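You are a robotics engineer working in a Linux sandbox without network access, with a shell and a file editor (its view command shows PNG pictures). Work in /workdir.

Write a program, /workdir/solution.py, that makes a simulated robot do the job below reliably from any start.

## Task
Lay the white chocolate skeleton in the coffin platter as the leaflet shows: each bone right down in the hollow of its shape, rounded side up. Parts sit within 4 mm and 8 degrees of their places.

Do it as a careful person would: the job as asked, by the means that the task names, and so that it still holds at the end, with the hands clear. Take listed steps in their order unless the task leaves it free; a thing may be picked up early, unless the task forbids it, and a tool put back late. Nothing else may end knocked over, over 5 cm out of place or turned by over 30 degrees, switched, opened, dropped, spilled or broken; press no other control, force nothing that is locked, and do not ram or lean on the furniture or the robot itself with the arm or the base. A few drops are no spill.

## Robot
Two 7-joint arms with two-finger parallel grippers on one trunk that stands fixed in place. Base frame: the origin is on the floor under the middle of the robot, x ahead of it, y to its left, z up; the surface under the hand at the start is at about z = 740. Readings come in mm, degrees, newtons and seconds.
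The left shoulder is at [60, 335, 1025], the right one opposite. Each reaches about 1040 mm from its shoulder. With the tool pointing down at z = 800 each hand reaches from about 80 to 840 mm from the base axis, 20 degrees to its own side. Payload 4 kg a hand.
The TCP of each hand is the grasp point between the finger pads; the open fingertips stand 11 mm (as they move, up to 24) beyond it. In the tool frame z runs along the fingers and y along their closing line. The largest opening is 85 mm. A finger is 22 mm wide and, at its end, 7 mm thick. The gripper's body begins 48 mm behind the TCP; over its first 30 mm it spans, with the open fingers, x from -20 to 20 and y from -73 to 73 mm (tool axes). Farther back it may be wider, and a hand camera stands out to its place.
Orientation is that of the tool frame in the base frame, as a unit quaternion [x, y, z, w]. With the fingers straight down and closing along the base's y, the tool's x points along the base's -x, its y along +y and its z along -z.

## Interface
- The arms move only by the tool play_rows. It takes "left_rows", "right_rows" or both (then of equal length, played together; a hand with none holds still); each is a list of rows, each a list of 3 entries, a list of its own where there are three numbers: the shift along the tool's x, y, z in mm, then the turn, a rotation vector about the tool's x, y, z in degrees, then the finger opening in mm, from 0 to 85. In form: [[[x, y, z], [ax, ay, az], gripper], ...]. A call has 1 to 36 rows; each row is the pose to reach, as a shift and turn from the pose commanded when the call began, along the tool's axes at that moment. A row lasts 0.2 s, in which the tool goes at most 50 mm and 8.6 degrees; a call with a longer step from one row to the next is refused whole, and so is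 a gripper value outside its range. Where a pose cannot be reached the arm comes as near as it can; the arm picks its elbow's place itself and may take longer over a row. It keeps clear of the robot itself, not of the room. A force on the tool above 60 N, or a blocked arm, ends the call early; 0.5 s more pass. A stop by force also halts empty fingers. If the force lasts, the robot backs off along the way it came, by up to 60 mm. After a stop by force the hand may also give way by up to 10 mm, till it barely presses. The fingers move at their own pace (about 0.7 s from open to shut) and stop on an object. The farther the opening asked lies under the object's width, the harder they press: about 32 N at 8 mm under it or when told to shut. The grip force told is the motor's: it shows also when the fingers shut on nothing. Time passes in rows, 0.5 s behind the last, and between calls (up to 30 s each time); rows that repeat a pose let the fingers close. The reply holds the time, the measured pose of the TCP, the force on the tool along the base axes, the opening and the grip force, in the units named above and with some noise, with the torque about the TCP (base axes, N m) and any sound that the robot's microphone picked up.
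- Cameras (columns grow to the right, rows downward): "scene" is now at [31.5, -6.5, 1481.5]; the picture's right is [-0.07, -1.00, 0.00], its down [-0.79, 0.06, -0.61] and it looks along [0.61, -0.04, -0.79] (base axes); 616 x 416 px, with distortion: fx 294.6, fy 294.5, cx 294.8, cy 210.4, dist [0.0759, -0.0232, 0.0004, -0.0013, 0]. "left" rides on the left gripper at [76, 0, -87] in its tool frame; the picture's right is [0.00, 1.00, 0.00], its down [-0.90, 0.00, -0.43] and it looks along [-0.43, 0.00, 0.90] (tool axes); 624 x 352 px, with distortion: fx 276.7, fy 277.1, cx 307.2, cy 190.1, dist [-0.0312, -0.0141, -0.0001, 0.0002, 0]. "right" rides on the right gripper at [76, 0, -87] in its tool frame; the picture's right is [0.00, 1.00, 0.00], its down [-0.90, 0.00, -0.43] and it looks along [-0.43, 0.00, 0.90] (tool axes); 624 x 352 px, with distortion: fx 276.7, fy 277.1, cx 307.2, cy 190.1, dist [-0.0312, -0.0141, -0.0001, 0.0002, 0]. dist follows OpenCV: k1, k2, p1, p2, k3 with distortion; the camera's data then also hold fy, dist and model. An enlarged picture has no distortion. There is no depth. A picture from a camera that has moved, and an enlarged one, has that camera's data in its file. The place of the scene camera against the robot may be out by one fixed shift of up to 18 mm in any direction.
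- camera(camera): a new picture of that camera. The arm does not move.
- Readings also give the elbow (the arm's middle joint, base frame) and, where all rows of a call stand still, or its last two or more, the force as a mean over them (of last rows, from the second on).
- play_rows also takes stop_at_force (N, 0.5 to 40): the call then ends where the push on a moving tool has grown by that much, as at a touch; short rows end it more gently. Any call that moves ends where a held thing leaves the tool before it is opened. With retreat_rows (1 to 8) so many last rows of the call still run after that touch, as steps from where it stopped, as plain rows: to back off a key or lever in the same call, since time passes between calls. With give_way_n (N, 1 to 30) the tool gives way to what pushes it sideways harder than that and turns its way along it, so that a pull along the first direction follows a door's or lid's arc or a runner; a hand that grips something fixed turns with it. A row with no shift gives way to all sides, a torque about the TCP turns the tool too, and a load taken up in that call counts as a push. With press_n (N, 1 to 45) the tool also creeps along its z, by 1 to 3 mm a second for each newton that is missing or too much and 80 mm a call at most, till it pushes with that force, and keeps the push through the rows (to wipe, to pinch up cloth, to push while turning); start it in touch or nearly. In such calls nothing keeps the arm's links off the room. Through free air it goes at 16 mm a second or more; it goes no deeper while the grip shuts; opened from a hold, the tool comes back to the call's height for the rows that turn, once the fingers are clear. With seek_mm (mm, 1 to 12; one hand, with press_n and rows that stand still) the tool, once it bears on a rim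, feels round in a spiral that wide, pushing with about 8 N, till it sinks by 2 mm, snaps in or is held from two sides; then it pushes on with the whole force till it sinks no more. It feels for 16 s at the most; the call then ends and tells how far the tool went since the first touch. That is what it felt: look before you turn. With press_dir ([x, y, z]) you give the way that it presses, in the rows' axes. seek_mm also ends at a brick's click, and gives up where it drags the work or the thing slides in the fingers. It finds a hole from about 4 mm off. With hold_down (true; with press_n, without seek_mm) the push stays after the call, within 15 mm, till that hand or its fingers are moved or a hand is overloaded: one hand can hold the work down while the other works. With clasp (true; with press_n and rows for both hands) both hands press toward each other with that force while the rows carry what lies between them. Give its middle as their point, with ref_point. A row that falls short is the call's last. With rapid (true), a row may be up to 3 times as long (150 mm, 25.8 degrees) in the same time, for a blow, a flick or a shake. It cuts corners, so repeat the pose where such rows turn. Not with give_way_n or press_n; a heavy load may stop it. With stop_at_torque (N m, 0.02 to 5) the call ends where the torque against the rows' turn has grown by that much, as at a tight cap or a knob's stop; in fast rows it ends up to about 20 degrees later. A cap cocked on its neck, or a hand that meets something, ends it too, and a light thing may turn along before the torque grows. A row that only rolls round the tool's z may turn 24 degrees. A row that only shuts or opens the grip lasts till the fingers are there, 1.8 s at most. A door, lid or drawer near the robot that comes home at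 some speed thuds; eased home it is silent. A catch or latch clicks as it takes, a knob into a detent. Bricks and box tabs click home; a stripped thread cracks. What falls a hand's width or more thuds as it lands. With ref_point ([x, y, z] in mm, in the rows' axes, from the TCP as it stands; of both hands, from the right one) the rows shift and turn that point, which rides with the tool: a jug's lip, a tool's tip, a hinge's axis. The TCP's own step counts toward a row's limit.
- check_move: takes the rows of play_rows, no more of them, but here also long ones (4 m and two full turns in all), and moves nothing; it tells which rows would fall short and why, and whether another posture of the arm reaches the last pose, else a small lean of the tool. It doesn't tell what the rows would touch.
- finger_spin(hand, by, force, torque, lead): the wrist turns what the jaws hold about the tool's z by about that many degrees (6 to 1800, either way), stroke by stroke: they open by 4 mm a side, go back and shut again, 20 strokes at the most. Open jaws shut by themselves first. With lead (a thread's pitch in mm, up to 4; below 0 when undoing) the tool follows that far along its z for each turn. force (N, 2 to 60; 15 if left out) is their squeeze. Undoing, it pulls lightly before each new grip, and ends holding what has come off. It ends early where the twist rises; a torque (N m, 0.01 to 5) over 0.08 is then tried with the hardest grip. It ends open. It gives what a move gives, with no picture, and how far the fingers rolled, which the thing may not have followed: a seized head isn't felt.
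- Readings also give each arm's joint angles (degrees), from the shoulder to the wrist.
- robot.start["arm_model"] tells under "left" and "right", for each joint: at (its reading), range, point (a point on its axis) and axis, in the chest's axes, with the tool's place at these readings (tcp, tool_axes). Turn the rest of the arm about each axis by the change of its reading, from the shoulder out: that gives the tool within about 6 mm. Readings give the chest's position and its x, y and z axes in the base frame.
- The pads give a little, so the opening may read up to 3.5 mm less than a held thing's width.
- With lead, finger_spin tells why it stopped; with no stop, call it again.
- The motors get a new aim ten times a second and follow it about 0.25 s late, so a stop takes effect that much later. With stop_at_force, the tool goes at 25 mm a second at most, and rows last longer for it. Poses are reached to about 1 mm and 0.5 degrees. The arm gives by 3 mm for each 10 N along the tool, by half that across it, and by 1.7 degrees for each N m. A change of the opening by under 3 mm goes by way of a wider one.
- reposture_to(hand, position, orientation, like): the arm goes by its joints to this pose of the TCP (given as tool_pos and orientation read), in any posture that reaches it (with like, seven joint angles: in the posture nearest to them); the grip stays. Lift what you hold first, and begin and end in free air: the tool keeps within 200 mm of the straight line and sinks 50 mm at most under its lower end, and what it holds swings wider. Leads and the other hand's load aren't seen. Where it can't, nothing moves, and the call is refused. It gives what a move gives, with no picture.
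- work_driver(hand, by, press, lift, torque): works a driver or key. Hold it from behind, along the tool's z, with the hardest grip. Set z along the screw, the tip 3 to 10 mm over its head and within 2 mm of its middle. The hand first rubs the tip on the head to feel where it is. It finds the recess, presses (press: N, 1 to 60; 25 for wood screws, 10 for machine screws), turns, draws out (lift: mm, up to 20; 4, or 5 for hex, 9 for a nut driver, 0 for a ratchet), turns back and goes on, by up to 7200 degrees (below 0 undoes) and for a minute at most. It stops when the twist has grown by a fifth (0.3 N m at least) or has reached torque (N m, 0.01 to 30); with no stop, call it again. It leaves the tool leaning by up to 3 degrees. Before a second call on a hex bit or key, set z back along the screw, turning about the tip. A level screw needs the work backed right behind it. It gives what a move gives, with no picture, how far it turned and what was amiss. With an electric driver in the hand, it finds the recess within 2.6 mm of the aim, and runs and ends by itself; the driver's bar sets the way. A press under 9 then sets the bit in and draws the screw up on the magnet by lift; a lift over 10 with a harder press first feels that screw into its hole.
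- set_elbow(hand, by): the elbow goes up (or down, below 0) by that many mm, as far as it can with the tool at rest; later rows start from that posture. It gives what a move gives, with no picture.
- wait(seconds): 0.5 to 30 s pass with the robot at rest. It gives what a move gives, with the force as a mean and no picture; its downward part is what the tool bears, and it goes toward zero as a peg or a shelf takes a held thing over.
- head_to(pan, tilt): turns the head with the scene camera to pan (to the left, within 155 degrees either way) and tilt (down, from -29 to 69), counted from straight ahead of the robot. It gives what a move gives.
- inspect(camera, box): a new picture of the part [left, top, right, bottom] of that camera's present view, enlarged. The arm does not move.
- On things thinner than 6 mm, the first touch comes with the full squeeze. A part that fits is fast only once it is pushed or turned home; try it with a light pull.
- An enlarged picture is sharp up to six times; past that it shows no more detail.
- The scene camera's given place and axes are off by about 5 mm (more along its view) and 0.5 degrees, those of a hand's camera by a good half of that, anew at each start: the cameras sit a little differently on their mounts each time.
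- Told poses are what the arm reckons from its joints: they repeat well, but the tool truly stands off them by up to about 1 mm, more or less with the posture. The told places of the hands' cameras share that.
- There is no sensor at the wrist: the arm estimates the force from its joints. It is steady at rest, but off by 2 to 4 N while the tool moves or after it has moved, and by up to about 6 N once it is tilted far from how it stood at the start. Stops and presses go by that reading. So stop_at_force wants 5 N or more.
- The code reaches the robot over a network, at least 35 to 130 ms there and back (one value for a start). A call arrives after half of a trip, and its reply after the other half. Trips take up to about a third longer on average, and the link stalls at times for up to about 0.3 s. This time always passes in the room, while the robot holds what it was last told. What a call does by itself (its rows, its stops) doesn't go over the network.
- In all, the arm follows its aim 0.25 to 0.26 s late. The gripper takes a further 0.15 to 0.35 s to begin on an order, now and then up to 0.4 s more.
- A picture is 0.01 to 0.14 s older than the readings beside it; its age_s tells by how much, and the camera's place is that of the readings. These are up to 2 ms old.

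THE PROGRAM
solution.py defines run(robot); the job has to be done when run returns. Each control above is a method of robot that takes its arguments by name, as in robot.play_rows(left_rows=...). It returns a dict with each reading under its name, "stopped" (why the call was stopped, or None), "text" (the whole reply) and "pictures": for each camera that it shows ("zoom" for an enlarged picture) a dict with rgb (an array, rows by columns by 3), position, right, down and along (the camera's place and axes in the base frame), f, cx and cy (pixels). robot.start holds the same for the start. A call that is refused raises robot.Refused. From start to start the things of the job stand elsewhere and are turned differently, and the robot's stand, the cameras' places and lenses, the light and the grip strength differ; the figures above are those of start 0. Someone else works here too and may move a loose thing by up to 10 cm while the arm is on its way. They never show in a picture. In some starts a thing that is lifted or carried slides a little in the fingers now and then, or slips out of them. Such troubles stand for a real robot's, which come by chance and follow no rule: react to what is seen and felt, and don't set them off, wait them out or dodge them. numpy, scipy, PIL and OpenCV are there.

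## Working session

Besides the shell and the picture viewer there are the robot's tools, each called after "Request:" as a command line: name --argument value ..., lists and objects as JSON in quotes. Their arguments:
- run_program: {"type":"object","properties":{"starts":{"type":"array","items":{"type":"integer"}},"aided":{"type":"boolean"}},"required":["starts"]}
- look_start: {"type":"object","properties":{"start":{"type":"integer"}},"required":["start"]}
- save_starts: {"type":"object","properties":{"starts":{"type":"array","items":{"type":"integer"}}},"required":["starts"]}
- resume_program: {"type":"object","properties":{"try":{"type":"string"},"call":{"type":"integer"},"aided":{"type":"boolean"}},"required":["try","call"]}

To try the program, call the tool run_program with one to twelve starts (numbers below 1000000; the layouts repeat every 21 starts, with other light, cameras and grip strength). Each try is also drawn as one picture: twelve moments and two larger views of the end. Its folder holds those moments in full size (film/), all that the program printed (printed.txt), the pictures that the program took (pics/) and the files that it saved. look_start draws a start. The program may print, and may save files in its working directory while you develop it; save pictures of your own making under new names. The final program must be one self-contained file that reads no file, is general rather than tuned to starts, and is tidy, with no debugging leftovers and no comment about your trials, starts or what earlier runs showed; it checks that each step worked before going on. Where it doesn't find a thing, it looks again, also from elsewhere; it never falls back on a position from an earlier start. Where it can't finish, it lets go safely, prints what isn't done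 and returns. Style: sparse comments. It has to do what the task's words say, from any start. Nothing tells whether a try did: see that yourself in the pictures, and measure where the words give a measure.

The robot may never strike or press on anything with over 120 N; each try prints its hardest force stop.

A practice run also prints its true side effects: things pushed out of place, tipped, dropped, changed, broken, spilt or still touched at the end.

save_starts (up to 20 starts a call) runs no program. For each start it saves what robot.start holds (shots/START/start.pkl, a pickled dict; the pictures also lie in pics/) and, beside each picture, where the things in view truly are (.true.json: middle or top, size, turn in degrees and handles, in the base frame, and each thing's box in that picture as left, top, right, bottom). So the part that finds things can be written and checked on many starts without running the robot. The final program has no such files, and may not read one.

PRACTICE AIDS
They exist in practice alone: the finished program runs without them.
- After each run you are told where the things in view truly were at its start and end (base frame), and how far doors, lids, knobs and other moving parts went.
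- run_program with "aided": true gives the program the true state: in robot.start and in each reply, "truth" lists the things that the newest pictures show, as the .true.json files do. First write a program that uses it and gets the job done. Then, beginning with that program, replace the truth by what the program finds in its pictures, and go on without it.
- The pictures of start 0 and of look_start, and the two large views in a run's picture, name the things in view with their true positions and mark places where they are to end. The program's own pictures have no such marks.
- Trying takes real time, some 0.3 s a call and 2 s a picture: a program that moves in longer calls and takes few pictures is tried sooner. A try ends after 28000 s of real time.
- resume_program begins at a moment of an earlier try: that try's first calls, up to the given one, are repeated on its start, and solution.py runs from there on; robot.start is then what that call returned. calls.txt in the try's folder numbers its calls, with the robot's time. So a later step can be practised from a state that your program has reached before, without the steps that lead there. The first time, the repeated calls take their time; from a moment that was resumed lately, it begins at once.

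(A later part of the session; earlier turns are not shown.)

Request:
run_program --starts '[5,23,25,30,39,41,22,28]' --aided true

```text
start 5: the program ran to its end; ended at 1638 s after 1507 calls; force stops 0; side effects: bone foot is still touched; picture: runs/013_start5/film.png
truly, at the start (base frame, mm): coffin platter middle [700.0, 6.0, 759.0], turned -90.0 degrees; chocolate skull middle [515.0, -60.0, 755.0], turned 173.0 degrees; chocolate rib cage middle [875.0, 271.0, 757.0], turned 26.0 degrees; chocolate spine middle [853.0, -14.0, 760.0], turned -127.0 degrees; chocolate pelvis middle [499.0, 126.0, 748.0], turned -7.0 degrees; chocolate upper arm bone middle [561.0, 113.0, 760.0], turned 21.0 degrees; chocolate upper arm bone middle [774.0, -376.0, 760.0], turned -134.0 degrees; chocolate forearm middle [535.0, 47.0, 760.0], turned 14.0 degrees; chocolate forearm middle [738.0, 431.0, 748.0], turned -4.0 degrees; chocolate thigh bone middle [889.0, -258.0, 748.0], turned -84.0 degrees; chocolate thigh bone middle [688.0, 237.0, 760.0], turned -45.0 degrees; chocolate shin bone middle [786.0, 305.0, 760.0], turned -50.0 degrees; chocolate shin bone middle [637.0, -303.0, 760.0], turned 29.0 degrees; chocolate foot middle [664.0, 409.0, 754.0], turned 119.0 degrees; chocolate foot middle [730.0, -400.0, 748.0], turned -163.0 degrees
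truly, at the end (base frame, mm): coffin platter middle [700.0, 6.0, 759.0], turned -90.0 degrees; chocolate skull middle [700.0, 149.0, 768.0], turned -90.0 degrees; chocolate rib cage middle [700.0, 92.0, 768.0], turned -90.0 degrees; chocolate spine middle [700.0, 46.0, 768.0], turned -90.0 degrees; chocolate pelvis middle [700.0, 8.0, 768.0], turned -90.0 degrees; chocolate upper arm bone middle [647.0, 90.0, 768.0], turned 90.0 degrees; chocolate upper arm bone middle [753.0, 90.0, 768.0], turned -90.0 degrees; chocolate forearm middle [646.0, 28.0, 768.0], turned -90.0 degrees; chocolate forearm middle [755.0, 28.0, 768.0], turned -90.0 degrees; chocolate thigh bone middle [719.0, -44.0, 768.0], turned -90.0 degrees; chocolate thigh bone middle [681.0, -45.0, 768.0], turned -90.0 degrees; chocolate shin bone middle [719.0, -110.0, 768.0], turned -90.0 degrees; chocolate shin bone middle [682.0, -109.0, 768.0], turned -90.0 degrees; chocolate foot middle [723.0, -153.0, 768.0], turned 0.0 degrees; chocolate foot middle [731.0, -400.0, 771.0], turned -164.0 degrees; bone board middle [700.0, 8.0, 746.0], turned -90.0 degrees
Looking again: no free way for the arm
Looking again: no spine was found
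Looking again: no spine was found
Looking again: no spine was found
Looking again: no free way for the arm
Looking again: no free way for the arm
Looking again: no free way for the arm
Looking again: no free way for the arm
Looking again: no free way for the arm
Looking again: no free way for the arm
Looking again: no free way for the arm
Looking again: no free way for the arm
Traceback (most recent call last):
  File "solution.py", line 1868, in run
    _run(_Spy(robot))
    ~~~~^^^^^^^^^^^^^
  File "solution.py", line 1801, in run
    job.work()
    ~~~~~~~~^^
  File "solution.py", line 1556, in work
    self.back_off()
    ~~~~~~~~~~~~~^^
  File "solution.py", line 1877, in _limited2
    if n[0] > 12: raise RuntimeError("dev limit troubles")
                  ^^^^^^^^^^^^^^^^^^^^^^^^^^^^^^^^^^^^^^^^
RuntimeError: dev limit troubles

start 23: the program ran to its end; ended at 667 s after 588 calls; force stops 0; side effects: none; picture: runs/013_start23/film.png
truly, at the start (base frame, mm): coffin platter middle [650.0, -44.0, 759.0], turned -90.0 degrees; chocolate skull middle [502.0, -397.0, 760.0], turned -56.0 degrees; chocolate rib cage middle [675.0, 227.0, 760.0], turned -103.0 degrees; chocolate spine middle [594.0, -343.0, 760.0], turned 111.0 degrees; chocolate pelvis middle [791.0, 272.0, 760.0], turned -59.0 degrees; chocolate upper arm bone middle [540.0, 199.0, 760.0], turned 45.0 degrees; chocolate upper arm bone middle [754.0, -418.0, 760.0], turned -54.0 degrees; chocolate forearm middle [472.0, -103.0, 756.0], turned 167.0 degrees; chocolate forearm middle [605.0, 352.0, 759.0], turned 94.0 degrees; chocolate thigh bone middle [745.0, -316.0, 760.0], turned 117.0 degrees; chocolate thigh bone middle [614.0, 190.0, 760.0], turned -99.0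 degrees; chocolate shin bone middle [852.0, 215.0, 748.0], turned 16.0 degrees; chocolate shin bone middle [584.0, -445.0, 748.0], turned -5.0 degrees; chocolate foot middle [522.0, 333.0, 760.0], turned -136.0 degrees; chocolate foot middle [463.0, -52.0, 748.0], turned 99.0 degrees; bone board middle [650.0, -42.0, 746.0], turned -90.0 degrees
truly, at the end (base frame, mm): coffin platter middle [650.0, -44.0, 759.0], turned -90.0 degrees; chocolate skull middle [650.0, 99.0, 768.0], turned -90.0 degrees; chocolate rib cage middle [650.0, 42.0, 768.0], turned -90.0 degrees; chocolate spine middle [650.0, -5.0, 768.0], turned 90.0 degrees; chocolate pelvis middle [649.0, -42.0, 768.0], turned -90.0 degrees; chocolate upper arm bone middle [597.0, 40.0, 768.0], turned 90.0 degrees; chocolate upper arm bone middle [703.0, 40.0, 768.0], turned 90.0 degrees; chocolate forearm middle [596.0, -22.0, 768.0], turned -90.0 degrees; chocolate forearm middle [705.0, -21.0, 768.0], turned -90.0 degrees; chocolate thigh bone middle [669.0, -96.0, 768.0], turned -90.0 degrees; chocolate thigh bone middle [631.0, -96.0, 768.0], turned -90.0 degrees; chocolate shin bone middle [631.0, -160.0, 768.0], turned -90.0 degrees; chocolate shin bone middle [669.0, -159.0, 768.0], turned -90.0 degrees; chocolate foot middle [627.0, -203.0, 768.0], turned -179.0 degrees; chocolate foot middle [672.0, -204.0, 768.0], turned 0.0 degrees
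Looking again: no free way for the arm
Looking again: the upper arm bone has moved
The skeleton is laid in the platter.

start 25: the program ran to its end; ended at 731 s after 625 calls; force stops 0; side effects: none; picture: runs/013_start25/film.png
truly, at the start (base frame, mm): coffin platter middle [650.0, -44.0, 759.0], turned -90.0 degrees; chocolate skull middle [511.0, -132.0, 760.0], turned -76.0 degrees; chocolate rib cage middle [442.0, -25.0, 748.0], turned -69.0 degrees; chocolate spine middle [732.0, -309.0, 760.0], turned 29.0 degrees; chocolate pelvis middle [463.0, 124.0, 748.0], turned 0.0 degrees; chocolate upper arm bone middle [567.0, 178.0, 760.0], turned 53.0 degrees; chocolate upper arm bone middle [702.0, -380.0, 760.0], turned -45.0 degrees; chocolate forearm middle [818.0, -381.0, 759.0], turned -9.0 degrees; chocolate forearm middle [474.0, 288.0, 757.0], turned -147.0 degrees; chocolate thigh bone middle [827.0, -337.0, 757.0], turned 20.0 degrees; chocolate thigh bone middle [664.0, 195.0, 760.0], turned -30.0 degrees; chocolate shin bone middle [805.0, 262.0, 760.0], turned -46.0 degrees; chocolate shin bone middle [531.0, -397.0, 760.0], turned -163.0 degrees; chocolate foot middle [705.0, 367.0, 748.0], turned 78.0 degrees; chocolate foot middle [492.0, -204.0, 760.0], turned -129.0 degrees; bone board middle [650.0, -42.0, 746.0], turned -90.0 degrees
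truly, at the end (base frame, mm): coffin platter middle [650.0, -44.0, 759.0], turned -90.0 degrees; chocolate skull middle [650.0, 98.0, 768.0], turned -90.0 degrees; chocolate rib cage middle [650.0, 42.0, 768.0], turned -90.0 degrees; chocolate spine middle [649.0, -4.0, 768.0], turned 90.0 degrees; chocolate pelvis middle [650.0, -42.0, 768.0], turned -90.0 degrees; chocolate upper arm bone middle [597.0, 40.0, 768.0], turned 90.0 degrees; chocolate upper arm bone middle [703.0, 40.0, 768.0], turned -90.0 degrees; chocolate forearm middle [705.0, -22.0, 768.0], turned -90.0 degrees; chocolate forearm middle [595.0, -22.0, 768.0], turned -90.0 degrees; chocolate thigh bone middle [669.0, -96.0, 768.0], turned -90.0 degrees; chocolate thigh bone middle [631.0, -95.0, 768.0], turned 90.0 degrees; chocolate shin bone middle [631.0, -160.0, 768.0], turned -90.0 degrees; chocolate shin bone middle [669.0, -160.0, 768.0], turned 90.0 degrees; chocolate foot middle [628.0, -202.0, 768.0], turned -179.0 degrees; chocolate foot middle [673.0, -203.0, 768.0], turned 0.0 degrees
Looking again: no free way for the arm
Looking again: stopped in row 13 (left hand): the held thing left the tool; the commanded pose is now the measured one
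The skeleton is laid in the platter.

start 30: the program ran to its end; ended at 795 s after 688 calls; force stops 0; side effects: none; picture: runs/013_start30/film.png
truly, at the start (base frame, mm): coffin platter middle [700.0, -44.0, 759.0], turned -90.0 degrees; chocolate skull middle [645.0, -393.0, 760.0], turned -90.0 degrees; chocolate rib cage middle [606.0, 262.0, 760.0], turned 166.0 degrees; chocolate spine middle [567.0, -388.0, 760.0], turned -62.0 degrees; chocolate pelvis middle [522.0, 200.0, 754.0], turned 180.0 degrees; chocolate upper arm bone middle [570.0, 65.0, 760.0], turned 176.0 degrees; chocolate upper arm bone middle [721.0, -447.0, 748.0], turned -21.0 degrees; chocolate forearm middle [526.0, -180.0, 757.0], turned 54.0 degrees; chocolate forearm middle [519.0, 272.0, 756.0], turned -15.0 degrees; chocolate thigh bone middle [808.0, -274.0, 760.0], turned -69.0 degrees; chocolate thigh bone middle [664.0, 190.0, 760.0], turned -99.0 degrees; chocolate shin bone middle [734.0, 323.0, 760.0], turned 33.0 degrees; chocolate shin bone middle [567.0, -441.0, 748.0], turned 0.0 degrees; chocolate foot middle [726.0, 270.0, 760.0], turned -163.0 degrees; chocolate foot middle [838.0, -337.0, 760.0], turned -94.0 degrees; bone board middle [700.0, -42.0, 746.0], turned -90.0 degrees
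truly, at the end (base frame, mm): coffin platter middle [700.0, -44.0, 759.0], turned -90.0 degrees; chocolate skull middle [700.0, 100.0, 768.0], turned -90.0 degrees; chocolate rib cage middle [700.0, 42.0, 768.0], turned -90.0 degrees; chocolate spine middle [701.0, -5.0, 768.0], turned -90.0 degrees; chocolate pelvis middle [700.0, -42.0, 768.0], turned -90.0 degrees; chocolate upper arm bone middle [753.0, 39.0, 768.0], turned 90.0 degrees; chocolate upper arm bone middle [647.0, 40.0, 768.0], turned 90.0 degrees; chocolate forearm middle [754.0, -22.0, 768.0], turned -90.0 degrees; chocolate forearm middle [645.0, -22.0, 768.0], turned -90.0 degrees; chocolate thigh bone middle [719.0, -95.0, 768.0], turned 91.0 degrees; chocolate thigh bone middle [681.0, -94.0, 768.0], turned 90.0 degrees; chocolate shin bone middle [682.0, -160.0, 768.0], turned 90.0 degrees; chocolate shin bone middle [719.0, -160.0, 768.0], turned -90.0 degrees; chocolate foot middle [678.0, -204.0, 768.0], turned -178.0 degrees; chocolate foot middle [722.0, -203.0, 768.0], turned 0.0 degrees
Looking again: no free way for the arm
Looking again: no free way for the arm
Looking again: no forearm was found
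Looking again: no free way for the arm
Looking again: no free way for the arm
The skeleton is laid in the platter.

start 39: the program ran to its end; ended at 440 s after 476 calls; force stops 0; side effects: bone hand is still touched; picture: runs/013_start39/film.png
truly, at the start (base frame, mm): coffin platter middle [614.0, -151.0, 759.0], turned -173.0 degrees; chocolate skull middle [491.0, -371.0, 760.0], turned -22.0 degrees; chocolate rib cage middle [486.0, 55.0, 760.0], turned -106.0 degrees; chocolate spine middle [731.0, -499.0, 760.0], turned 55.0 degrees; chocolate pelvis middle [616.0, 195.0, 760.0], turned 138.0 degrees; chocolate upper arm bone middle [506.0, -8.0, 760.0], turned -23.0 degrees; chocolate upper arm bone middle [786.0, -540.0, 756.0], turned 137.0 degrees; chocolate forearm middle [603.0, -323.0, 760.0], turned 2.0 degrees; chocolate forearm middle [535.0, 216.0, 760.0], turned 179.0 degrees; chocolate thigh bone middle [834.0, -433.0, 755.0], turned -139.0 degrees; chocolate thigh bone middle [657.0, 89.0, 760.0], turned -164.0 degrees; chocolate shin bone middle [726.0, 168.0, 760.0], turned 149.0 degrees; chocolate shin bone middle [585.0, -548.0, 748.0], turned -12.0 degrees; chocolate foot middle [799.0, 201.0, 760.0], turned 106.0 degrees; chocolate foot middle [658.0, -573.0, 748.0], turned 157.0 degrees; bone board middle [650.0, -142.0, 746.0], turned -90.0 degrees
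truly, at the end (base frame, mm): coffin platter middle [614.0, -151.0, 759.0], turned -173.0 degrees; chocolate skull middle [756.0, -133.0, 768.0], turned -173.0 degrees; chocolate rib cage middle [700.0, -140.0, 768.0], turned -173.0 degrees; chocolate spine middle [654.0, -146.0, 768.0], turned 7.0 degrees; chocolate pelvis middle [615.0, -151.0, 768.0], turned -173.0 degrees; chocolate upper arm bone middle [703.0, -193.0, 768.0], turned 6.0 degrees; chocolate upper arm bone middle [691.0, -87.0, 768.0], turned -173.0 degrees; chocolate forearm middle [604.0, -330.0, 803.0], turned 2.0 degrees; chocolate forearm middle [629.0, -94.0, 768.0], turned -173.0 degrees; chocolate thigh bone middle [834.0, -433.0, 755.0], turned -139.0 degrees; chocolate thigh bone middle [657.0, 89.0, 760.0], turned -164.0 degrees; chocolate shin bone middle [726.0, 168.0, 760.0], turned 149.0 degrees; chocolate shin bone middle [585.0, -548.0, 748.0], turned -12.0 degrees; chocolate foot middle [799.0, 201.0, 760.0], turned 106.0 degrees; chocolate foot middle [658.0, -573.0, 748.0], turned 157.0 degrees; bone board middle [650.0, -142.0, 746.0], turned -90.0 degrees
Looking again: no free way for the arm
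Looking again: no upper arm bone was found
Looking again: no free way for the arm
Looking again: no free way for the arm
Looking again: no free way for the arm
Looking again: no free way for the arm
Looking again: no free way for the arm
Looking again: no free way for the arm
Looking again: no free way for the arm
Looking again: no free way for the arm
Looking again: no free way for the arm
Looking again: no free way for the arm
Traceback (most recent call last):
  File "solution.py", line 1868, in run
    _run(_Spy(robot))
    ~~~~^^^^^^^^^^^^^
  File "solution.py", line 1801, in run
    job.work()
    ~~~~~~~~^^
  File "solution.py", line 1556, in work
    self.back_off()
    ~~~~~~~~~~~~~^^
  File "solution.py", line 1877, in _limited2
    if n[0] > 12: raise RuntimeError("dev limit troubles")
                  ^^^^^^^^^^^^^^^^^^^^^^^^^^^^^^^^^^^^^^^^
RuntimeError: dev limit troubles

start 41: the program ran to its end; ended at 673 s after 630 calls; force stops 0; side effects: none; picture: runs/013_start41/film.png
truly, at the start (base frame, mm): coffin platter middle [650.0, -44.0, 759.0], turned -90.0 degrees; chocolate skull middle [519.0, -122.0, 760.0], turned -70.0 degrees; chocolate rib cage middle [530.0, 374.0, 754.0], turned -20.0 degrees; chocolate spine middle [775.0, -441.0, 755.0], turned -72.0 degrees; chocolate pelvis middle [785.0, 195.0, 760.0], turned -50.0 degrees; chocolate upper arm bone middle [451.0, 211.0, 748.0], turned 121.0 degrees; chocolate upper arm bone middle [703.0, -444.0, 755.0], turned -82.0 degrees; chocolate forearm middle [451.0, -170.0, 748.0], turned -119.0 degrees; chocolate forearm middle [467.0, -8.0, 748.0], turned -109.0 degrees; chocolate thigh bone middle [759.0, -311.0, 760.0], turned -160.0 degrees; chocolate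 thigh bone middle [614.0, 190.0, 760.0], turned -99.0 degrees; chocolate shin bone middle [715.0, 249.0, 760.0], turned 100.0 degrees; chocolate shin bone middle [501.0, -369.0, 760.0], turned -139.0 degrees; chocolate foot middle [469.0, 100.0, 748.0], turned -132.0 degrees; chocolate foot middle [504.0, -191.0, 760.0], turned -177.0 degrees; bone board middle [650.0, -42.0, 746.0], turned -90.0 degrees
truly, at the end (base frame, mm): coffin platter middle [650.0, -44.0, 759.0], turned -90.0 degrees; chocolate skull middle [650.0, 98.0, 768.0], turned -90.0 degrees; chocolate rib cage middle [650.0, 42.0, 768.0], turned -90.0 degrees; chocolate spine middle [650.0, -5.0, 768.0], turned 90.0 degrees; chocolate pelvis middle [650.0, -41.0, 768.0], turned -90.0 degrees; chocolate upper arm bone middle [703.0, 41.0, 768.0], turned 90.0 degrees; chocolate upper arm bone middle [597.0, 40.0, 768.0], turned 90.0 degrees; chocolate forearm middle [595.0, -22.0, 768.0], turned -90.0 degrees; chocolate forearm middle [705.0, -22.0, 768.0], turned -90.0 degrees; chocolate thigh bone middle [669.0, -95.0, 768.0], turned -90.0 degrees; chocolate thigh bone middle [631.0, -94.0, 768.0], turned -90.0 degrees; chocolate shin bone middle [631.0, -160.0, 768.0], turned 90.0 degrees; chocolate shin bone middle [669.0, -160.0, 768.0], turned -90.0 degrees; chocolate foot middle [674.0, -203.0, 768.0], turned 1.0 degrees; chocolate foot middle [628.0, -202.0, 768.0], turned -180.0 degrees
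Looking again: no spine was found
Looking again: no forearm was found
Looking again: no free way for the arm
Looking again: no free way for the arm
The skeleton is laid in the platter.

start 22: the program ran to its end; ended at 735 s after 628 calls; force stops 0; side effects: none; picture: runs/013_start22/film.png
truly, at the start (base frame, mm): coffin platter middle [616.0, -40.0, 759.0], turned -169.0 degrees; chocolate skull middle [529.0, -206.0, 760.0], turned -11.0 degrees; chocolate rib cage middle [704.0, 161.0, 760.0], turned -57.0 degrees; chocolate spine middle [521.0, -383.0, 760.0], turned 93.0 degrees; chocolate pelvis middle [788.0, 154.0, 760.0], turned 37.0 degrees; chocolate upper arm bone middle [505.0, 123.0, 760.0], turned 77.0 degrees; chocolate upper arm bone middle [791.0, -344.0, 760.0], turned 156.0 degrees; chocolate forearm middle [622.0, -248.0, 760.0], turned 3.0 degrees; chocolate forearm middle [472.0, 283.0, 755.0], turned -116.0 degrees; chocolate thigh bone middle [774.0, -282.0, 760.0], turned -28.0 degrees; chocolate thigh bone middle [632.0, 231.0, 760.0], turned 110.0 degrees; chocolate shin bone middle [767.0, 313.0, 760.0], turned 54.0 degrees; chocolate shin bone middle [552.0, -328.0, 760.0], turned 33.0 degrees; chocolate foot middle [763.0, 222.0, 760.0], turned 92.0 degrees; chocolate foot middle [679.0, -298.0, 760.0], turned 150.0 degrees; bone board middle [650.0, -42.0, 746.0], turned -90.0 degrees
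truly, at the end (base frame, mm): coffin platter middle [616.0, -40.0, 759.0], turned -169.0 degrees; chocolate skull middle [757.0, -14.0, 768.0], turned -169.0 degrees; chocolate rib cage middle [700.0, -25.0, 768.0], turned -169.0 degrees; chocolate spine middle [656.0, -33.0, 768.0], turned 11.0 degrees; chocolate pelvis middle [618.0, -40.0, 768.0], turned -170.0 degrees; chocolate upper arm bone middle [708.0, -77.0, 768.0], turned 11.0 degrees; chocolate upper arm bone middle [689.0, 28.0, 768.0], turned -170.0 degrees; chocolate forearm middle [647.0, -91.0, 768.0], turned -169.0 degrees; chocolate forearm middle [627.0, 18.0, 768.0], turned -170.0 degrees; chocolate thigh bone middle [563.0, -31.0, 768.0], turned 10.0 degrees; chocolate thigh bone middle [570.0, -68.0, 768.0], turned -169.0 degrees; chocolate shin bone middle [499.0, -43.0, 768.0], turned -169.0 degrees; chocolate shin bone middle [505.0, -81.0, 768.0], turned 11.0 degrees; chocolate foot middle [455.0, -48.0, 768.0], turned 100.0 degrees; chocolate foot middle [464.0, -91.0, 768.0], turned -79.0 degrees
Looking again: no free way for the arm
Looking again: no free way for the arm
Looking again: stopped in row 11 (left hand): the held thing left the tool; the commanded pose is now the measured one
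Looking again: no thigh bone was found
The skeleton is laid in the platter.

start 28: the program ran to its end; ended at 771 s after 685 calls; force stops 0; side effects: none; picture: runs/013_start28/film.png
truly, at the start (base frame, mm): coffin platter middle [650.0, -94.0, 759.0], turned -90.0 degrees; chocolate skull middle [557.0, -330.0, 760.0], turned -86.0 degrees; chocolate rib cage middle [494.0, 30.0, 760.0], turned 168.0 degrees; chocolate spine middle [848.0, -351.0, 748.0], turned -6.0 degrees; chocolate pelvis middle [680.0, 272.0, 760.0], turned 82.0 degrees; chocolate upper arm bone middle [504.0, 165.0, 760.0], turned 143.0 degrees; chocolate upper arm bone middle [680.0, -506.0, 748.0], turned 90.0 degrees; chocolate forearm middle [597.0, -513.0, 749.0], turned 160.0 degrees; chocolate forearm middle [514.0, 261.0, 760.0], turned 135.0 degrees; chocolate thigh bone middle [785.0, -353.0, 760.0], turned 47.0 degrees; chocolate thigh bone middle [614.0, 140.0, 760.0], turned -99.0 degrees; chocolate shin bone middle [778.0, 253.0, 760.0], turned -96.0 degrees; chocolate shin bone middle [524.0, -403.0, 760.0], turned 22.0 degrees; chocolate foot middle [590.0, 242.0, 760.0], turned 130.0 degrees; chocolate foot middle [495.0, -128.0, 760.0], turned -123.0 degrees; bone board middle [650.0, -92.0, 746.0], turned -90.0 degrees
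truly, at the end (base frame, mm): coffin platter middle [650.0, -94.0, 759.0], turned -90.0 degrees; chocolate skull middle [650.0, 49.0, 768.0], turned -90.0 degrees; chocolate rib cage middle [650.0, -7.0, 768.0], turned -90.0 degrees; chocolate spine middle [649.0, -54.0, 768.0], turned -90.0 degrees; chocolate pelvis middle [650.0, -92.0, 768.0], turned -90.0 degrees; chocolate upper arm bone middle [598.0, -10.0, 768.0], turned -90.0 degrees; chocolate upper arm bone middle [703.0, -10.0, 768.0], turned 90.0 degrees; chocolate forearm middle [705.0, -71.0, 768.0], turned -90.0 degrees; chocolate forearm middle [596.0, -72.0, 768.0], turned -90.0 degrees; chocolate thigh bone middle [631.0, -144.0, 768.0], turned 90.0 degrees; chocolate thigh bone middle [669.0, -145.0, 768.0], turned -91.0 degrees; chocolate shin bone middle [632.0, -210.0, 768.0], turned -90.0 degrees; chocolate shin bone middle [670.0, -210.0, 768.0], turned 90.0 degrees; chocolate foot middle [627.0, -253.0, 768.0], turned 180.0 degrees; chocolate foot middle [673.0, -253.0, 768.0], turned 1.0 degrees
Looking again: no spine was found
Looking again: no free way for the arm
Looking again: no free way for the arm
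Looking again: no free way for the arm
The skeleton is laid in the platter.
```

```bash
cd /workdir; for s in 23 25 39 5; do grep -B12 -m1 "TROUBLE no free" runs/013_start$s/dbg.txt | sed 's/  */ /g' | cut -c1-230 | awk '!/REFUSED/ || n++<3'| tail -6; echo; done; cat runs/013_*/dbg.txt | grep REFUSED | sed 's/.*(row [0-9]*: //; s/; short by.*//' | sort | uniq -c
```

```text
222 c188 REFUSED check left hand would fall short: row 23, 24, 25, 26 (row 23: joint 7 at its end (1 is at the shoulder); short by 1.0 mm and 7.0 degrees; another posture of the arm reaches the last pose)
224 c189 REFUSED check left hand would fall short: row 25, 26, 27, 28, 29, 30 (row 25: joint 7 at its end (1 is at the shoulder); short by 0.0 mm and 16.0 degrees; another posture of the arm reaches the last pose)
225 c190 REFUSED check left hand would fall short: row 28, 29, 30, 31, 32 (row 28: joint 6, 7 at its end (1 is at the shoulder); short by 35.0 mm and 1.0 degrees; another posture of the arm reaches the last pose)
234 c199 TROUBLE no free way for the arm

231 c183 REFUSED check left hand would fall short: row 22, 23, 24, 25 (row 22: joint 7 at its end (1 is at the shoulder); short by 0.0 mm and 22.0 degrees; another posture of the arm reaches the last pose)
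232 c184 REFUSED check left hand would fall short: row 25, 26, 27, 28, 29 (row 25: joint 7 at its end (1 is at the shoulder); short by 0.0 mm and 24.0 degrees; another posture of the arm reaches the last pose)
233 c185 REFUSED check left hand would fall short: row 27, 28, 29, 30, 31, 32, 33 (row 27: joint 6, 7 at its end (1 is at the shoulder); short by 0.0 mm and 10.0 degrees; another posture of the arm reaches the last pose)
243 c194 TROUBLE no free way for the arm

133 c85 REFUSED check right hand would fall short: row 25, 26, 27, 28, 29, 30 (row 25: joint 7 at its end (1 is at the shoulder); short by 1.0 mm and 44.0 degrees; another posture of the arm reaches the last pose)
134 c86 REFUSED check right hand would fall short: row 14, 15, 16, 17, 18 (row 14: joint 6, 7 at its end (1 is at the shoulder); short by 1.0 mm and 45.0 degrees; another posture of the arm reaches the last pose)
135 c87 REFUSED check right hand would fall short: row 15, 16, 17, 18, 19 (row 15: joint 6, 7 at its end (1 is at the shoulder); short by 1.0 mm and 23.0 degrees; another posture of the arm reaches the last pose)
146 c96 TROUBLE no free way for the arm

115 c79 REFUSED check left hand would fall short: row 16, 17, 18 (row 16: joint 7 at its end (1 is at the shoulder); short by 0.0 mm and 21.0 degrees; another posture of the arm reaches the last pose)
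116 c80 REFUSED check left hand would fall short: row 16, 17, 18, 19, 20 (row 16: joint 7 at its end (1 is at the shoulder); short by 0.0 mm and 41.0 degrees; another posture of the arm reaches the last pose)
117 c81 REFUSED check left hand would fall short: row 17, 18, 19 (row 17: joint 6, 7 at its end (1 is at the shoulder); short by 0.0 mm and 21.0 degrees; another posture of the arm reaches the last pose)
123 c90 TROUBLE no free way for the arm

      6 joint 4 at its end (1 is at the shoulder)
    141 joint 6, 7 at its end (1 is at the shoulder)
    241 joint 7 at its end (1 is at the shoulder)
      9 the arm would meet the robot's body
```

```bash
cd /workdir && grep -h -B1 -A2 "joint 4 at\|robot's body" runs/013_*/dbg.txt | sed 's/  */ /g' | cut -c1-250 | head -24; python odd.py '013_*' | grep -v "REFUSED\|no free way" | cut -c1-200 | awk '/^==/{n=0} n++<9'
```

```text
528 c394 left play 4 [663.93 184.67 806.09] [ 0.07 -0.57 -0.49 0.06 -0.06 -0.03] [24.3 56.6 13.3 61.8 -1.2 63.7 82.6] [ 0.4 -0.7 -0.5] 12.0 17.7 450.6 None []
531 c395 REFUSED check left hand would fall short: row 28, 29, 30, 31, 32 (row 28: joint 4 at its end (1 is at the shoulder); short by 11.0 mm and 334.0 degrees; another posture of the arm reaches the last pose)
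532 c396 REFUSED check left hand would fall short: row 16, 17, 18, 19, 20, 21 (row 16: joint 7 at its end (1 is at the shoulder); short by 0.0 mm and 22.0 degrees; another posture of the arm reaches the last pose)
534 c397 REFUSED check left hand would fall short: row 17, 18, 19, 20, 21, 22, 23 (row 17: joint 6, 7 at its end (1 is at the shoulder); short by 0.0 mm and 10.0 degrees; another posture of the arm reaches the last pose)
537 c398 REFUSED check left hand would fall short: row 29, 30, 31, 32, 33, 34 (row 29: joint 4 at its end (1 is at the shoulder); short by 11.0 mm and 336.0 degrees; another posture of the arm reaches the last pose)
540 c399 REFUSED check left hand would fall short: row 28, 29, 30, 31, 32 (row 28: joint 4 at its end (1 is at the shoulder); short by 11.0 mm and 334.0 degrees; another posture of the arm reaches the last pose)
543 c400 REFUSED check left hand would fall short: row 16, 17, 18, 19, 20, 21 (row 16: joint 7 at its end (1 is at the shoulder); short by 0.0 mm and 22.0 degrees; another posture of the arm reaches the last pose)
544 c401 REFUSED check left hand would fall short: row 17, 18, 19, 20, 21, 22, 23 (row 17: joint 6, 7 at its end (1 is at the shoulder); short by 0.0 mm and 10.0 degrees; another posture of the arm reaches the last pose)
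547 c402 REFUSED check left hand would fall short: row 29, 30, 31, 32, 33, 34 (row 29: joint 4 at its end (1 is at the shoulder); short by 11.0 mm and 336.0 degrees; another posture of the arm reaches the last pose)
549 c403 REFUSED check left hand would fall short: row 28, 29, 30, 31, 32 (row 28: joint 4 at its end (1 is at the shoulder); short by 11.0 mm and 334.0 degrees; another posture of the arm reaches the last pose)
551 c404 REFUSED check left hand would fall short: row 16, 17, 18, 19, 20, 21 (row 16: joint 7 at its end (1 is at the shoulder); short by 0.0 mm and 22.0 degrees; another posture of the arm reaches the last pose)
552 c405 REFUSED check left hand would fall short: row 17, 18, 19, 20, 21, 22, 23 (row 17: joint 6, 7 at its end (1 is at the shoulder); short by 0.0 mm and 10.0 degrees; another posture of the arm reaches the last pose)
554 c406 REFUSED check left hand would fall short: row 29, 30, 31, 32, 33, 34 (row 29: joint 4 at its end (1 is at the shoulder); short by 11.0 mm and 336.0 degrees; another posture of the arm reaches the last pose)
554 c406 TROUBLE no free way for the arm
555 c407 left play 2 [663.94 184.58 806.02] [-0.04 -0.48 -0.62 0.05 -0.05 -0.02] [24.3 56.6 13.3 61.9 -1.2 63.7 82.6] [ 0.2 -0.9 -0.8] 12.0 17.7 453.3 None []
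--
1538 c1151 plan forearm left width 68.0 gap 6 cost 44.88 hold [ 0. 0. 16.07] pick -178.87 [ -1.83 -30.03 0. ] place [422.44 -16.37 760.78] 60.0 [ 43.28 -24.99 0. ] False
1541 c1152 REFUSED check left hand would fall short: row 13, 14, 15, 16 (row 13: the arm would meet the robot's body; short by 1.0 mm and 25.0 degrees; another posture of the arm reaches the last pose)
1542 c1153 REFUSED check left hand would fall short: row 16, 17, 18 (row 16: joint 7 at its end (1 is at the shoulder); short by 0.0 mm and 24.0 degrees; another posture of the arm reaches the last pose)
1543 c1154 REFUSED check left hand would fall short: row 14, 15, 16, 17, 18 (row 14: the arm would meet the robot's body; short by 1.0 mm and 23.0 degrees; another posture of the arm reaches the last pose)
1544 c1155 REFUSED check left hand would fall short: row 13, 14, 15, 16 (row 13: the arm would meet the robot's body; short by 1.0 mm and 28.0 degrees; another posture of the arm reaches the last pose)
1545 c1156 REFUSED check left hand would fall short: row 13, 14, 15, 16 (row 13: the arm would meet the robot's body; short by 1.0 mm and 25.0 degrees; another posture of the arm reaches the last pose)
1546 c1157 REFUSED check left hand would fall short: row 16, 17, 18 (row 16: joint 7 at its end (1 is at the shoulder); short by 0.0 mm and 24.0 degrees; another posture of the arm reaches the last pose)
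1547 c1158 REFUSED check left hand would fall short: row 14, 15, 16, 17, 18 (row 14: the arm would meet the robot's body; short by 1.0 mm and 23.0 degrees; another posture of the arm reaches the last pose)
== runs/013_start22
439 c309 left play 15 [630.8 18.8 815.03] [-49.6 78.2 14.57 0.4 -3.8 15.43] ...stopped in row 11 (left hand): the held thing left the tool; the commanded pose is now the
439 c309 TROUBLE stopped in row 11 (left hand): the held thing left the tool; the commanded pose is now the measured one
635 c437 TROUBLE no thigh bone was found
== runs/013_start23
2 c1 unwind left [76.3 -23. 92.8 110.6 24.3 69.9 47.8]
310 c254 FIT pregrasp [78] upper arm bone [753.9 -416.3 760. ] yaw 126.7 tilt 0.0 score -47/103 share 0.21 step [0.08 0.3 0. -0. -0.01 0.37] | TRUE ok [49.9 -84.3 0. ] -57.0 0
310 c254 TROUBLE the upper arm bone has moved
508 c408 FIT slid [127] thigh bone [630.4 -93.8 788.8] yaw -89.8 tilt 1.6 score 76/70 share 0.99 step [0.57 -0.12 1.67 -0. 1.36 -0.05] | TRUE ok [0.4 0.2 0.8] -90.0 1
== runs/013_start25
459 c357 FIT examine [103, 104, 102] thigh bone [825.7 -337.3 757.1] yaw 20.0 tilt 17.8 score 448/438 share 0.97 2nd 310 vote 1.18 | TRUE ok [-1.3 -0.3 0.1] 20.0 17
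670 c508 FIT held [139] foot [672.8 -203.1 790. ] yaw -0.1 tilt 0.5 score -16/95 share 0.47 step [-0.07 0.46 0.01 0.01 -0.52 -0.29] | TRUE ok [-0.2 -5.1 -0. ] 2.0 5
670 c508 FIT slid [139] foot [672.6 -196.8 790.4] yaw 0.0 tilt 4.0 score 83/90 share 0.96 step [6.21 0.16 -0.44 0.01 -4.05 -0.39] | TRUE ok [-0.4 1.2 0.4] 2.0 5
744 c562 left play 18 [385. 3.79 789.86] [82.8 93.81 27.84 -0. 0.12 20.15] ...stopped in row 13 (left hand): the held thing left the tool; the commanded pose is now the
744 c562 TROUBLE stopped in row 13 (left hand): the held thing left the tool; the commanded pose is now the measured one
== runs/013_start28
184 c144 TROUBLE no spine was found
496 c378 unwind left [-95.5 24.1 -81.2 107.6 25.4 70.4 45.9]
== runs/013_start30
196 c153 FIT examine [49, 51, 47] shin bone [566.3 -441.1 748.2] yaw 179.5 tilt 7.6 score 277/469 share 0.81 2nd 99 vote 7.56 | TRUE ok [-0.7 -0.1 0.2] 0.0 0
447 c331 TROUBLE no forearm was found
== runs/013_start39
306 c222 TROUBLE no upper arm bone was found
355 c249 FIT examine [79, 80, 81] upper arm bone [787.2 -538.3 756.9] yaw 136.6 tilt 30.5 score 324/304 share 0.99 2nd 152 vote 1.66 | TRUE ok [1.2 1.7 0.9] 137.0 31
380 c258 FIT examine [83, 84, 82] upper arm bone [787. -538.5 756.6] yaw 136.8 tilt 30.9 score 338/316 share 0.98 2nd 200 vote 1.68 | TRUE ok [1. 1.5 0.6] 137.0 31
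623 c476 Traceback (most recent call last):
 if n[0] > 12: raise RuntimeError("dev limit troubles")
RuntimeError: dev limit troubles
== runs/013_start41
169 c142 TROUBLE no spine was found
341 c277 TROUBLE no forearm was found
== runs/013_start5
2 c1 unwind left [76.9 -22.9 93.5 110.3 24.2 70. 48.1]
127 c93 unwind left [24.1 10.8 70. 110.6 -11. 66.2 90.3]
247 c192 TROUBLE no spine was found
287 c211 FIT recognise [72, 71, 73] spine [770.1 56.1 770.6] yaw -95.3 tilt 7.2 score -7/213 share 0.5 2nd 35 | TRUE WRONG chocolate rib cage [70.1 -35.9 2.6] -90.0 0
301 c220 FIT examine [75, 76, 74] spine [770.7 29.1 766.1] yaw -95.0 tilt 106.1 score 93/204 share 0.8 2nd 75 vote 0.0 | TRUE WRONG chocolate pelvis [70.7 21.1 -1.9] -90.0 0
311 c229 FIT recognise [78, 77, 79] upper arm bone [770.5 38.6 765.6] yaw -90.5 tilt 90.6 score 45/217 share 0.64 2nd 43 | TRUE WRONG chocolate pelvis [70.5 30.6 -2.4] -90.0 0
330 c240 FIT recognise [81, 80, 82] spine [665.9 -166. 765.1] yaw 158.8 tilt 146.2 score -30/248 share 0.51 2nd 28 | TRUE WRONG chocolate shin bone [28.9 137. 5.1] 29.0 0
377 c269 FIT recognise [93, 96, 90] upper arm bone [562. 112.7 770.9] yaw -159.0 tilt 16.7 score -16/327 share 0.51 2nd 234 | TRUE ok [1. -0.3 10.9] 21.0 0
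```

```bash
cd /workdir && grep -H "FIT spot" runs/013_*/dbg.txt runs/011_start{6,13,14,15,17}/dbg.txt | sed 's/  */ /g; s/runs.//; s/.dbg.txt//' | awk '{for(i=1;i<=NF;i++) if($i=="share") s=$(i+1); if (s<0.7 || /WRONG/) print}' | cut -c1-220 | awk '{k=$1 $6 substr($0,index($0,"TRUE"),30)} !(k in seen){seen[k]; print}' | head -50; grep "c269\|c220" runs/013_start5/dbg.txt | sed 's/  */ /g' | cut -c1-200
```

```text
013_start22:76 c53 FIT spot [22] upper arm bone [ 783.8 -284.8 758.3] yaw 142.9 tilt 51.4 score 71/104 share 0.89 2nd 51 size 209 tries 1 | TRUE WRONG chocolate thigh bone [ 9.8 -2.8 -1.7] -28.0 0
013_start22:417 c291 FIT spot [90] upper arm bone [ 782.2 -284. 759.7] yaw -38.6 tilt 48.8 score 70/105 share 0.89 2nd 50 size 215 tries 1 | TRUE WRONG chocolate thigh bone [ 8.2 -2. -0.3] -28.0 0
013_start22:454 c319 FIT spot [102] upper arm bone [ 782.3 -284. 759.7] yaw -38.7 tilt 49.0 score 70/105 share 0.89 2nd 44 size 214 tries 1 | TRUE WRONG chocolate thigh bone [ 8.3 -2. -0.3] -28.0 0
013_start22:643 c444 FIT spot [136] upper arm bone [ 782.4 -284.1 759.6] yaw -38.7 tilt 49.4 score 69/105 share 0.89 2nd 44 size 217 tries 1 | TRUE WRONG chocolate thigh bone [ 8.4 -2.1 -0.4] -28.0 0
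013_start25:95 c56 FIT spot [25] shin bone [816.3 265.8 749.4] yaw -46.3 tilt 0.7 score 74/160 share 0.66 2nd 62 size 180 tries 4 | TRUE ok [ 11.3 3.8 -10.6] -46.0 0
013_start25:273 c205 FIT spot [65] shin bone [816.4 265.9 749.4] yaw -46.4 tilt 0.5 score 74/160 share 0.68 2nd 67 size 181 tries 3 | TRUE ok [ 11.4 3.9 -10.6] -46.0 0
013_start28:74 c53 FIT spot [20] thigh bone [ 600.6 -515.8 744.2] yaw 161.1 tilt 87.1 score 111/193 share 0.8 2nd 70 size 233 tries 5 | TRUE WRONG chocolate forearm [ 3.6 -2.8 -4.8] 160.0 90
013_start28:87 c55 FIT spot [21] forearm [ 681.4 -509. 745.3] yaw -61.0 tilt 41.2 score 35/93 share 0.76 2nd 32 size 112 tries 3 | TRUE WRONG chocolate upper arm bone [ 1.4 -3. -2.7] 90.0 0
013_start28:90 c56 FIT spot [24] shin bone [ 850.2 -352.2 743.5] yaw 159.3 tilt 105.7 score 22/61 share 0.72 2nd 21 size 86 tries 1 | TRUE WRONG chocolate spine [ 2.2 -1.2 -4.5] -6.0 0
013_start28:201 c154 FIT spot [53] shin bone [ 681.6 -504.9 745. ] yaw 99.1 tilt 166.3 score 68/174 share 0.75 2nd 48 size 113 tries 3 | TRUE WRONG chocolate upper arm bone [ 1.6 1.1 -3. ] 90.0 0
013_start28:206 c156 FIT spot [54] shin bone [ 850.5 -352.3 743.3] yaw 158.5 tilt 41.9 score 20/59 share 0.73 2nd 18 size 86 tries 1 | TRUE WRONG chocolate spine [ 2.5 -1.3 -4.7] -6.0 0
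013_start30:43 c49 FIT spot [18] shin bone [ 522.7 -185.1 754.3] yaw 54.8 tilt 154.2 score 154/234 share 0.85 2nd 122 size 220 tries 3 | TRUE WRONG chocolate forearm [-3.3 -5.1 -2.7] 54.0 23
013_start30:43 c49 FIT spot [18] foot [ 542.7 -163.9 758. ] yaw 179.2 tilt 56.0 score 25/91 share 0.69 2nd 35 size 36 tries 1 | TRUE WRONG chocolate forearm [16.7 16.1 1. ] 54.0 23
013_start30:60 c52 FIT spot [21] rib cage [665.7 193.6 758.1] yaw -103.4 tilt 131.5 score 46/118 share 0.75 2nd 44 size 210 tries 5 | TRUE WRONG chocolate thigh bone [ 1.7 3.6 -1.9] -99.0 0
013_start30:350 c258 FIT spot [78] shin bone [ 523. -185.2 753.8] yaw 54.9 tilt 154.1 score 153/234 share 0.86 2nd 116 size 221 tries 1 | TRUE WRONG chocolate forearm [-3. -5.2 -3.2] 54.0 23
013_start30:350 c258 FIT spot [78] foot [ 542.7 -163.7 758. ] yaw 179.2 tilt 56.2 score 30/91 share 0.73 2nd 31 size 32 tries 1 | TRUE WRONG chocolate forearm [16.7 16.3 1. ] 54.0 23
013_start30:454 c337 FIT spot [103] shin bone [ 522.6 -185. 754.5] yaw 54.9 tilt 154.1 score 154/234 share 0.85 2nd 121 size 223 tries 1 | TRUE WRONG chocolate forearm [-3.4 -5. -2.5] 54.0 23
013_start30:454 c337 FIT spot [103] foot [ 541.7 -166.3 755. ] yaw 77.6 tilt 33.0 score -9/105 share 0.53 2nd 33 size 35 tries 1 | TRUE WRONG chocolate forearm [15.7 13.7 -2. ] 54.0 23
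013_start30:638 c460 FIT spot [134] pelvis [803.1 -9.9 754. ] yaw 1.9 tilt 134.4 score -22/108 share 0.43 2nd -6 size 65 tries 1 | TRUE WRONG chocolate forearm [ 49.1 12.1 -14. ] -90.0 0
013_start39:87 c53 FIT spot [22] foot [ 800.2 -544.7 746. ] yaw 118.3 tilt 131.5 score 88/128 share 0.9 2nd 60 size 74 tries 1 | TRUE WRONG chocolate upper arm bone [ 14.2 -4.7 -10. ] 137.0 31
013_start39:174 c106 FIT spot [40] foot [ 798.4 -543.5 748.1] yaw 116.0 tilt 126.5 score 85/127 share 0.9 2nd 66 size 76 tries 1 | TRUE WRONG chocolate upper arm bone [12.4 -3.5 -7.9] 137.0 31
013_start39:333 c231 FIT spot [75] foot [ 795.9 -541.9 750.3] yaw 117.5 tilt 127.0 score 93/127 share 0.94 2nd 62 size 91 tries 1 | TRUE WRONG chocolate upper arm bone [ 9.9 -1.9 -5.7] 137.0 31
013_start41:45 c50 FIT spot [19] shin bone [469.6 -1.3 748.4] yaw 72.9 tilt 171.7 score 102/190 share 0.84 2nd 64 size 174 tries 5 | TRUE WRONG chocolate forearm [2.6 6.7 0.4] -109.0 0
013_start41:177 c150 FIT spot [54] shin bone [469.8 -1.3 748.2] yaw 73.3 tilt 171.4 score 105/191 share 0.87 2nd 66 size 172 tries 1 | TRUE WRONG chocolate forearm [2.8 6.7 0.2] -109.0 0
013_start41:351 c283 FIT spot [98] shin bone [469.7 -1.4 748.3] yaw 72.8 tilt 171.8 score 105/190 share 0.86 2nd 68 size 175 tries 4 | TRUE WRONG chocolate forearm [2.7 6.6 0.3] -109.0 0
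013_start41:439 c338 FIT spot [118] pelvis [531.3 296.7 766.1] yaw -117.1 tilt 79.2 score -7/86 share 0.5 2nd -10 size 45 tries 1 | TRUE WRONG chocolate forearm [-13.7 6.7 -46.9] 140.0 0
013_start5:138 c100 FIT spot [33] shin bone [539.9 48.5 757.4] yaw 21.2 tilt 120.0 score 67/210 share 0.8 2nd 64 size 219 tries 6 | TRUE WRONG chocolate forearm [ 4.9 1.5 -2.6] 14.0 0
013_start5:147 c104 FIT spot [37] thigh bone [685.3 236.6 763.5] yaw -41.7 tilt 91.7 score 58/140 share 0.69 2nd 54 size 242 tries 6 | TRUE ok [-2.7 -0.4 3.5] -45.0 0
013_start5:782 c555 FIT spot [209] shin bone [532.2 46.9 756.7] yaw -165.4 tilt 171.1 score 70/215 share 0.73 2nd 69 size 220 tries 6 | TRUE WRONG chocolate forearm [-2.8 -0.1 -3.3] 14.0 0
013_start5:790 c558 FIT spot [212] thigh bone [697.4 240.4 754. ] yaw -56.3 tilt 149.9 score 25/242 share 0.67 2nd 20 size 244 tries 5 | TRUE ok [ 9.4 3.4 -6. ] -45.0 0
013_start5:1259 c938 FIT spot [335] upper arm bone [556.7 112.4 766.1] yaw -160.4 tilt 175.5 score 39/178 share 0.68 2nd 32 size 138 tries 3 | TRUE ok [-4.3 -0.6 6.1] 21.0 0
013_start5:1271 c942 FIT spot [333] forearm [802.8 50.1 756.2] yaw 99.0 tilt 44.9 score -1/153 share 0.54 2nd 0 size 33 tries 1 | TRUE WRONG chocolate spine [102.8 4.1 -11.8] -90.0 0
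011_start6:56 c34 FIT spot [17] pelvis [853.1 206.6 738.9] yaw 92.6 tilt 1.5 score 38/138 share 0.68 2nd 20 size 285 tries 7 | TRUE ok [10.1 2.6 -9.1] 92.0 0
011_start6:66 c36 FIT spot [19] upper arm bone [709.3 381.9 745.9] yaw 175.0 tilt 16.5 score 41/109 share 0.72 2nd 30 size 162 tries 3 | TRUE WRONG chocolate shin bone [ 5.3 1.9 -2.1] -176.0 180
011_start6:161 c78 FIT spot [40] pelvis [854.4 207. 737.7] yaw 92.6 tilt 1.3 score 42/138 share 0.68 2nd 28 size 283 tries 6 | TRUE ok [ 11.4 3. -10.3] 92.0 0
011_start6:170 c80 FIT spot [42] upper arm bone [705.8 380.3 750. ] yaw 151.4 tilt 69.1 score 37/109 share 0.72 2nd 27 size 154 tries 3 | TRUE WRONG chocolate shin bone [1.8 0.3 2. ] -176.0 180
011_start6:180 c84 FIT spot [46] shin bone [511. 177.3 758. ] yaw -22.5 tilt 160.9 score 9/177 share 0.63 2nd -24 size 146 tries 3 | TRUE WRONG chocolate upper arm bone [ 0. 2.3 -2. ] -32.0 0
011_start13:48 c34 FIT spot [17] shin bone [ 499.8 -118. 746.4] yaw -71.4 tilt 170.7 score 110/188 share 0.86 2nd 37 size 149 tries 1 | TRUE WRONG chocolate forearm [ 3.8 -6. -1.6] 111.0 0
011_start13:53 c35 FIT spot [15] forearm [ 616.2 -204.1 765.1] yaw -114.3 tilt 43.0 score 37/132 share 0.65 2nd 22 size 33 tries 1 | TRUE WRONG chocolate skull [54.2 60.9 5.1] 11.0 0
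011_start13:60 c37 FIT spot [20] foot [ 711.5 -499.5 745.9] yaw 157.7 tilt 86.3 score 66/68 share 0.99 2nd 66 size 95 tries 1 | TRUE WRONG chocolate spine [ 2.5 -0.5 -1.1] 138.0 90
011_start13:103 c53 FIT spot [30] shin bone [ 499.7 -117.9 746.6] yaw 108.4 tilt 170.8 score 111/188 share 0.86 2nd 43 size 149 tries 1 | TRUE WRONG chocolate forearm [ 3.7 -5.9 -1.4] 111.0 0
011_start13:567 c283 FIT spot [109] shin bone [ 499.6 -118. 746.8] yaw 107.7 tilt 169.6 score 111/189 share 0.86 2nd 102 size 145 tries 1 | TRUE WRONG chocolate forearm [ 3.6 -6. -1.2] 111.0 0
011_start14:81 c36 FIT spot [17] shin bone [515.5 120.1 765. ] yaw 45.3 tilt 164.5 score 51/174 share 0.72 2nd -2 size 121 tries 3 | TRUE WRONG chocolate upper arm bone [-4.5 -2.9 5. ] -128.0 0
011_start14:91 c39 FIT spot [22] upper arm bone [ 718.1 -406.1 757.1] yaw 157.1 tilt 178.3 score 52/170 share 0.66 2nd 48 size 125 tries 3 | TRUE ok [ 2.1 -1.1 -2.9] -22.0 0
011_start14:95 c40 FIT spot [23] upper arm bone [724.3 372.9 752.3] yaw 152.2 tilt 89.9 score 100/160 share 0.8 2nd 69 size 193 tries 4 | TRUE WRONG chocolate shin bone [-6.7 -0.1 3.3] -26.0 90
011_start14:222 c100 FIT spot [48] upper arm bone [ 717.9 -406. 757.3] yaw 157.3 tilt 178.6 score 52/171 share 0.66 2nd 48 size 126 tries 3 | TRUE ok [ 1.9 -1. -2.7] -22.0 0
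011_start14:228 c101 FIT spot [49] pelvis [733.7 372.8 747.3] yaw -172.8 tilt 134.6 score 62/108 share 0.81 2nd 61 size 189 tries 4 | TRUE WRONG chocolate shin bone [ 2.7 -0.2 -1.7] -26.0 90
011_start14:328 c152 FIT spot [74] upper arm bone [736.1 373.4 745.9] yaw -45.8 tilt 85.9 score 66/161 share 0.7 2nd 62 size 194 tries 4 | TRUE WRONG chocolate shin bone [ 5.1 0.4 -3.1] -26.0 90
011_start15:50 c36 FIT spot [19] foot [554.2 -65.4 758.5] yaw -110.3 tilt 109.8 score 30/104 share 0.75 2nd 26 size 107 tries 2 | TRUE WRONG chocolate spine [ 4.2 -1.4 -1.5] -48.0 0
011_start15:66 c40 FIT spot [15] pelvis [803.8 111.3 756.1] yaw 40.8 tilt 44.9 score 16/125 share 0.55 2nd 11 size 34 tries 1 | TRUE WRONG coffin platter [103.8 55.3 -2.9] -90.0 0
301 c220 FIT recognise [75, 76, 74] spine [770.7 29.1 766.1] yaw -95.0 tilt 106.1 score 93/204 share 0.8 2nd 75 | TRUE WRONG chocolate pelvis [70.7 21.1 -1.9] -90.0 0
301 c220 FIT examine [75, 76, 74] spine [770.7 29.1 766.1] yaw -95.0 tilt 106.1 score 93/204 share 0.8 2nd 75 vote 0.0 | TRUE WRONG chocolate pelvis [70.7 21.1 -1.9] -90.0 0
373 c269 FIT recognise [92, 95, 89] upper arm bone [561.6 114.1 759.7] yaw -159.4 tilt 0.4 score 290/328 share 0.94 2nd 238 | TRUE ok [ 0.6 1.1 -0.3] 21.0 0
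373 c269 FIT examine [92, 95, 89] upper arm bone [561.6 114.1 759.7] yaw -159.4 tilt 0.0 score 285/326 share 0.94 vote 5.69 | TRUE ok [ 0.6 1.1 -0.3] 21.0 0
377 c269 FIT recognise [93, 96, 90] upper arm bone [562. 112.7 770.9] yaw -159.0 tilt 16.7 score -16/327 share 0.51 2nd 234 | TRUE ok [ 1. -0.3 10.9] 21.0 0
380 c269 FIT recognise [94, 97, 91] forearm [535.5 48. 759.7] yaw 13.8 tilt 0.8 score 487/553 share 0.92 2nd 63 | TRUE ok [ 0.5 1. -0.3] 14.0 0
380 c269 FIT examine [94, 97, 91] forearm [535.5 48. 759.7] yaw 13.7 tilt 0.0 score 488/553 share 0.92 vote 6.11 | TRUE ok [ 0.5 1. -0.3] 14.0 0
```

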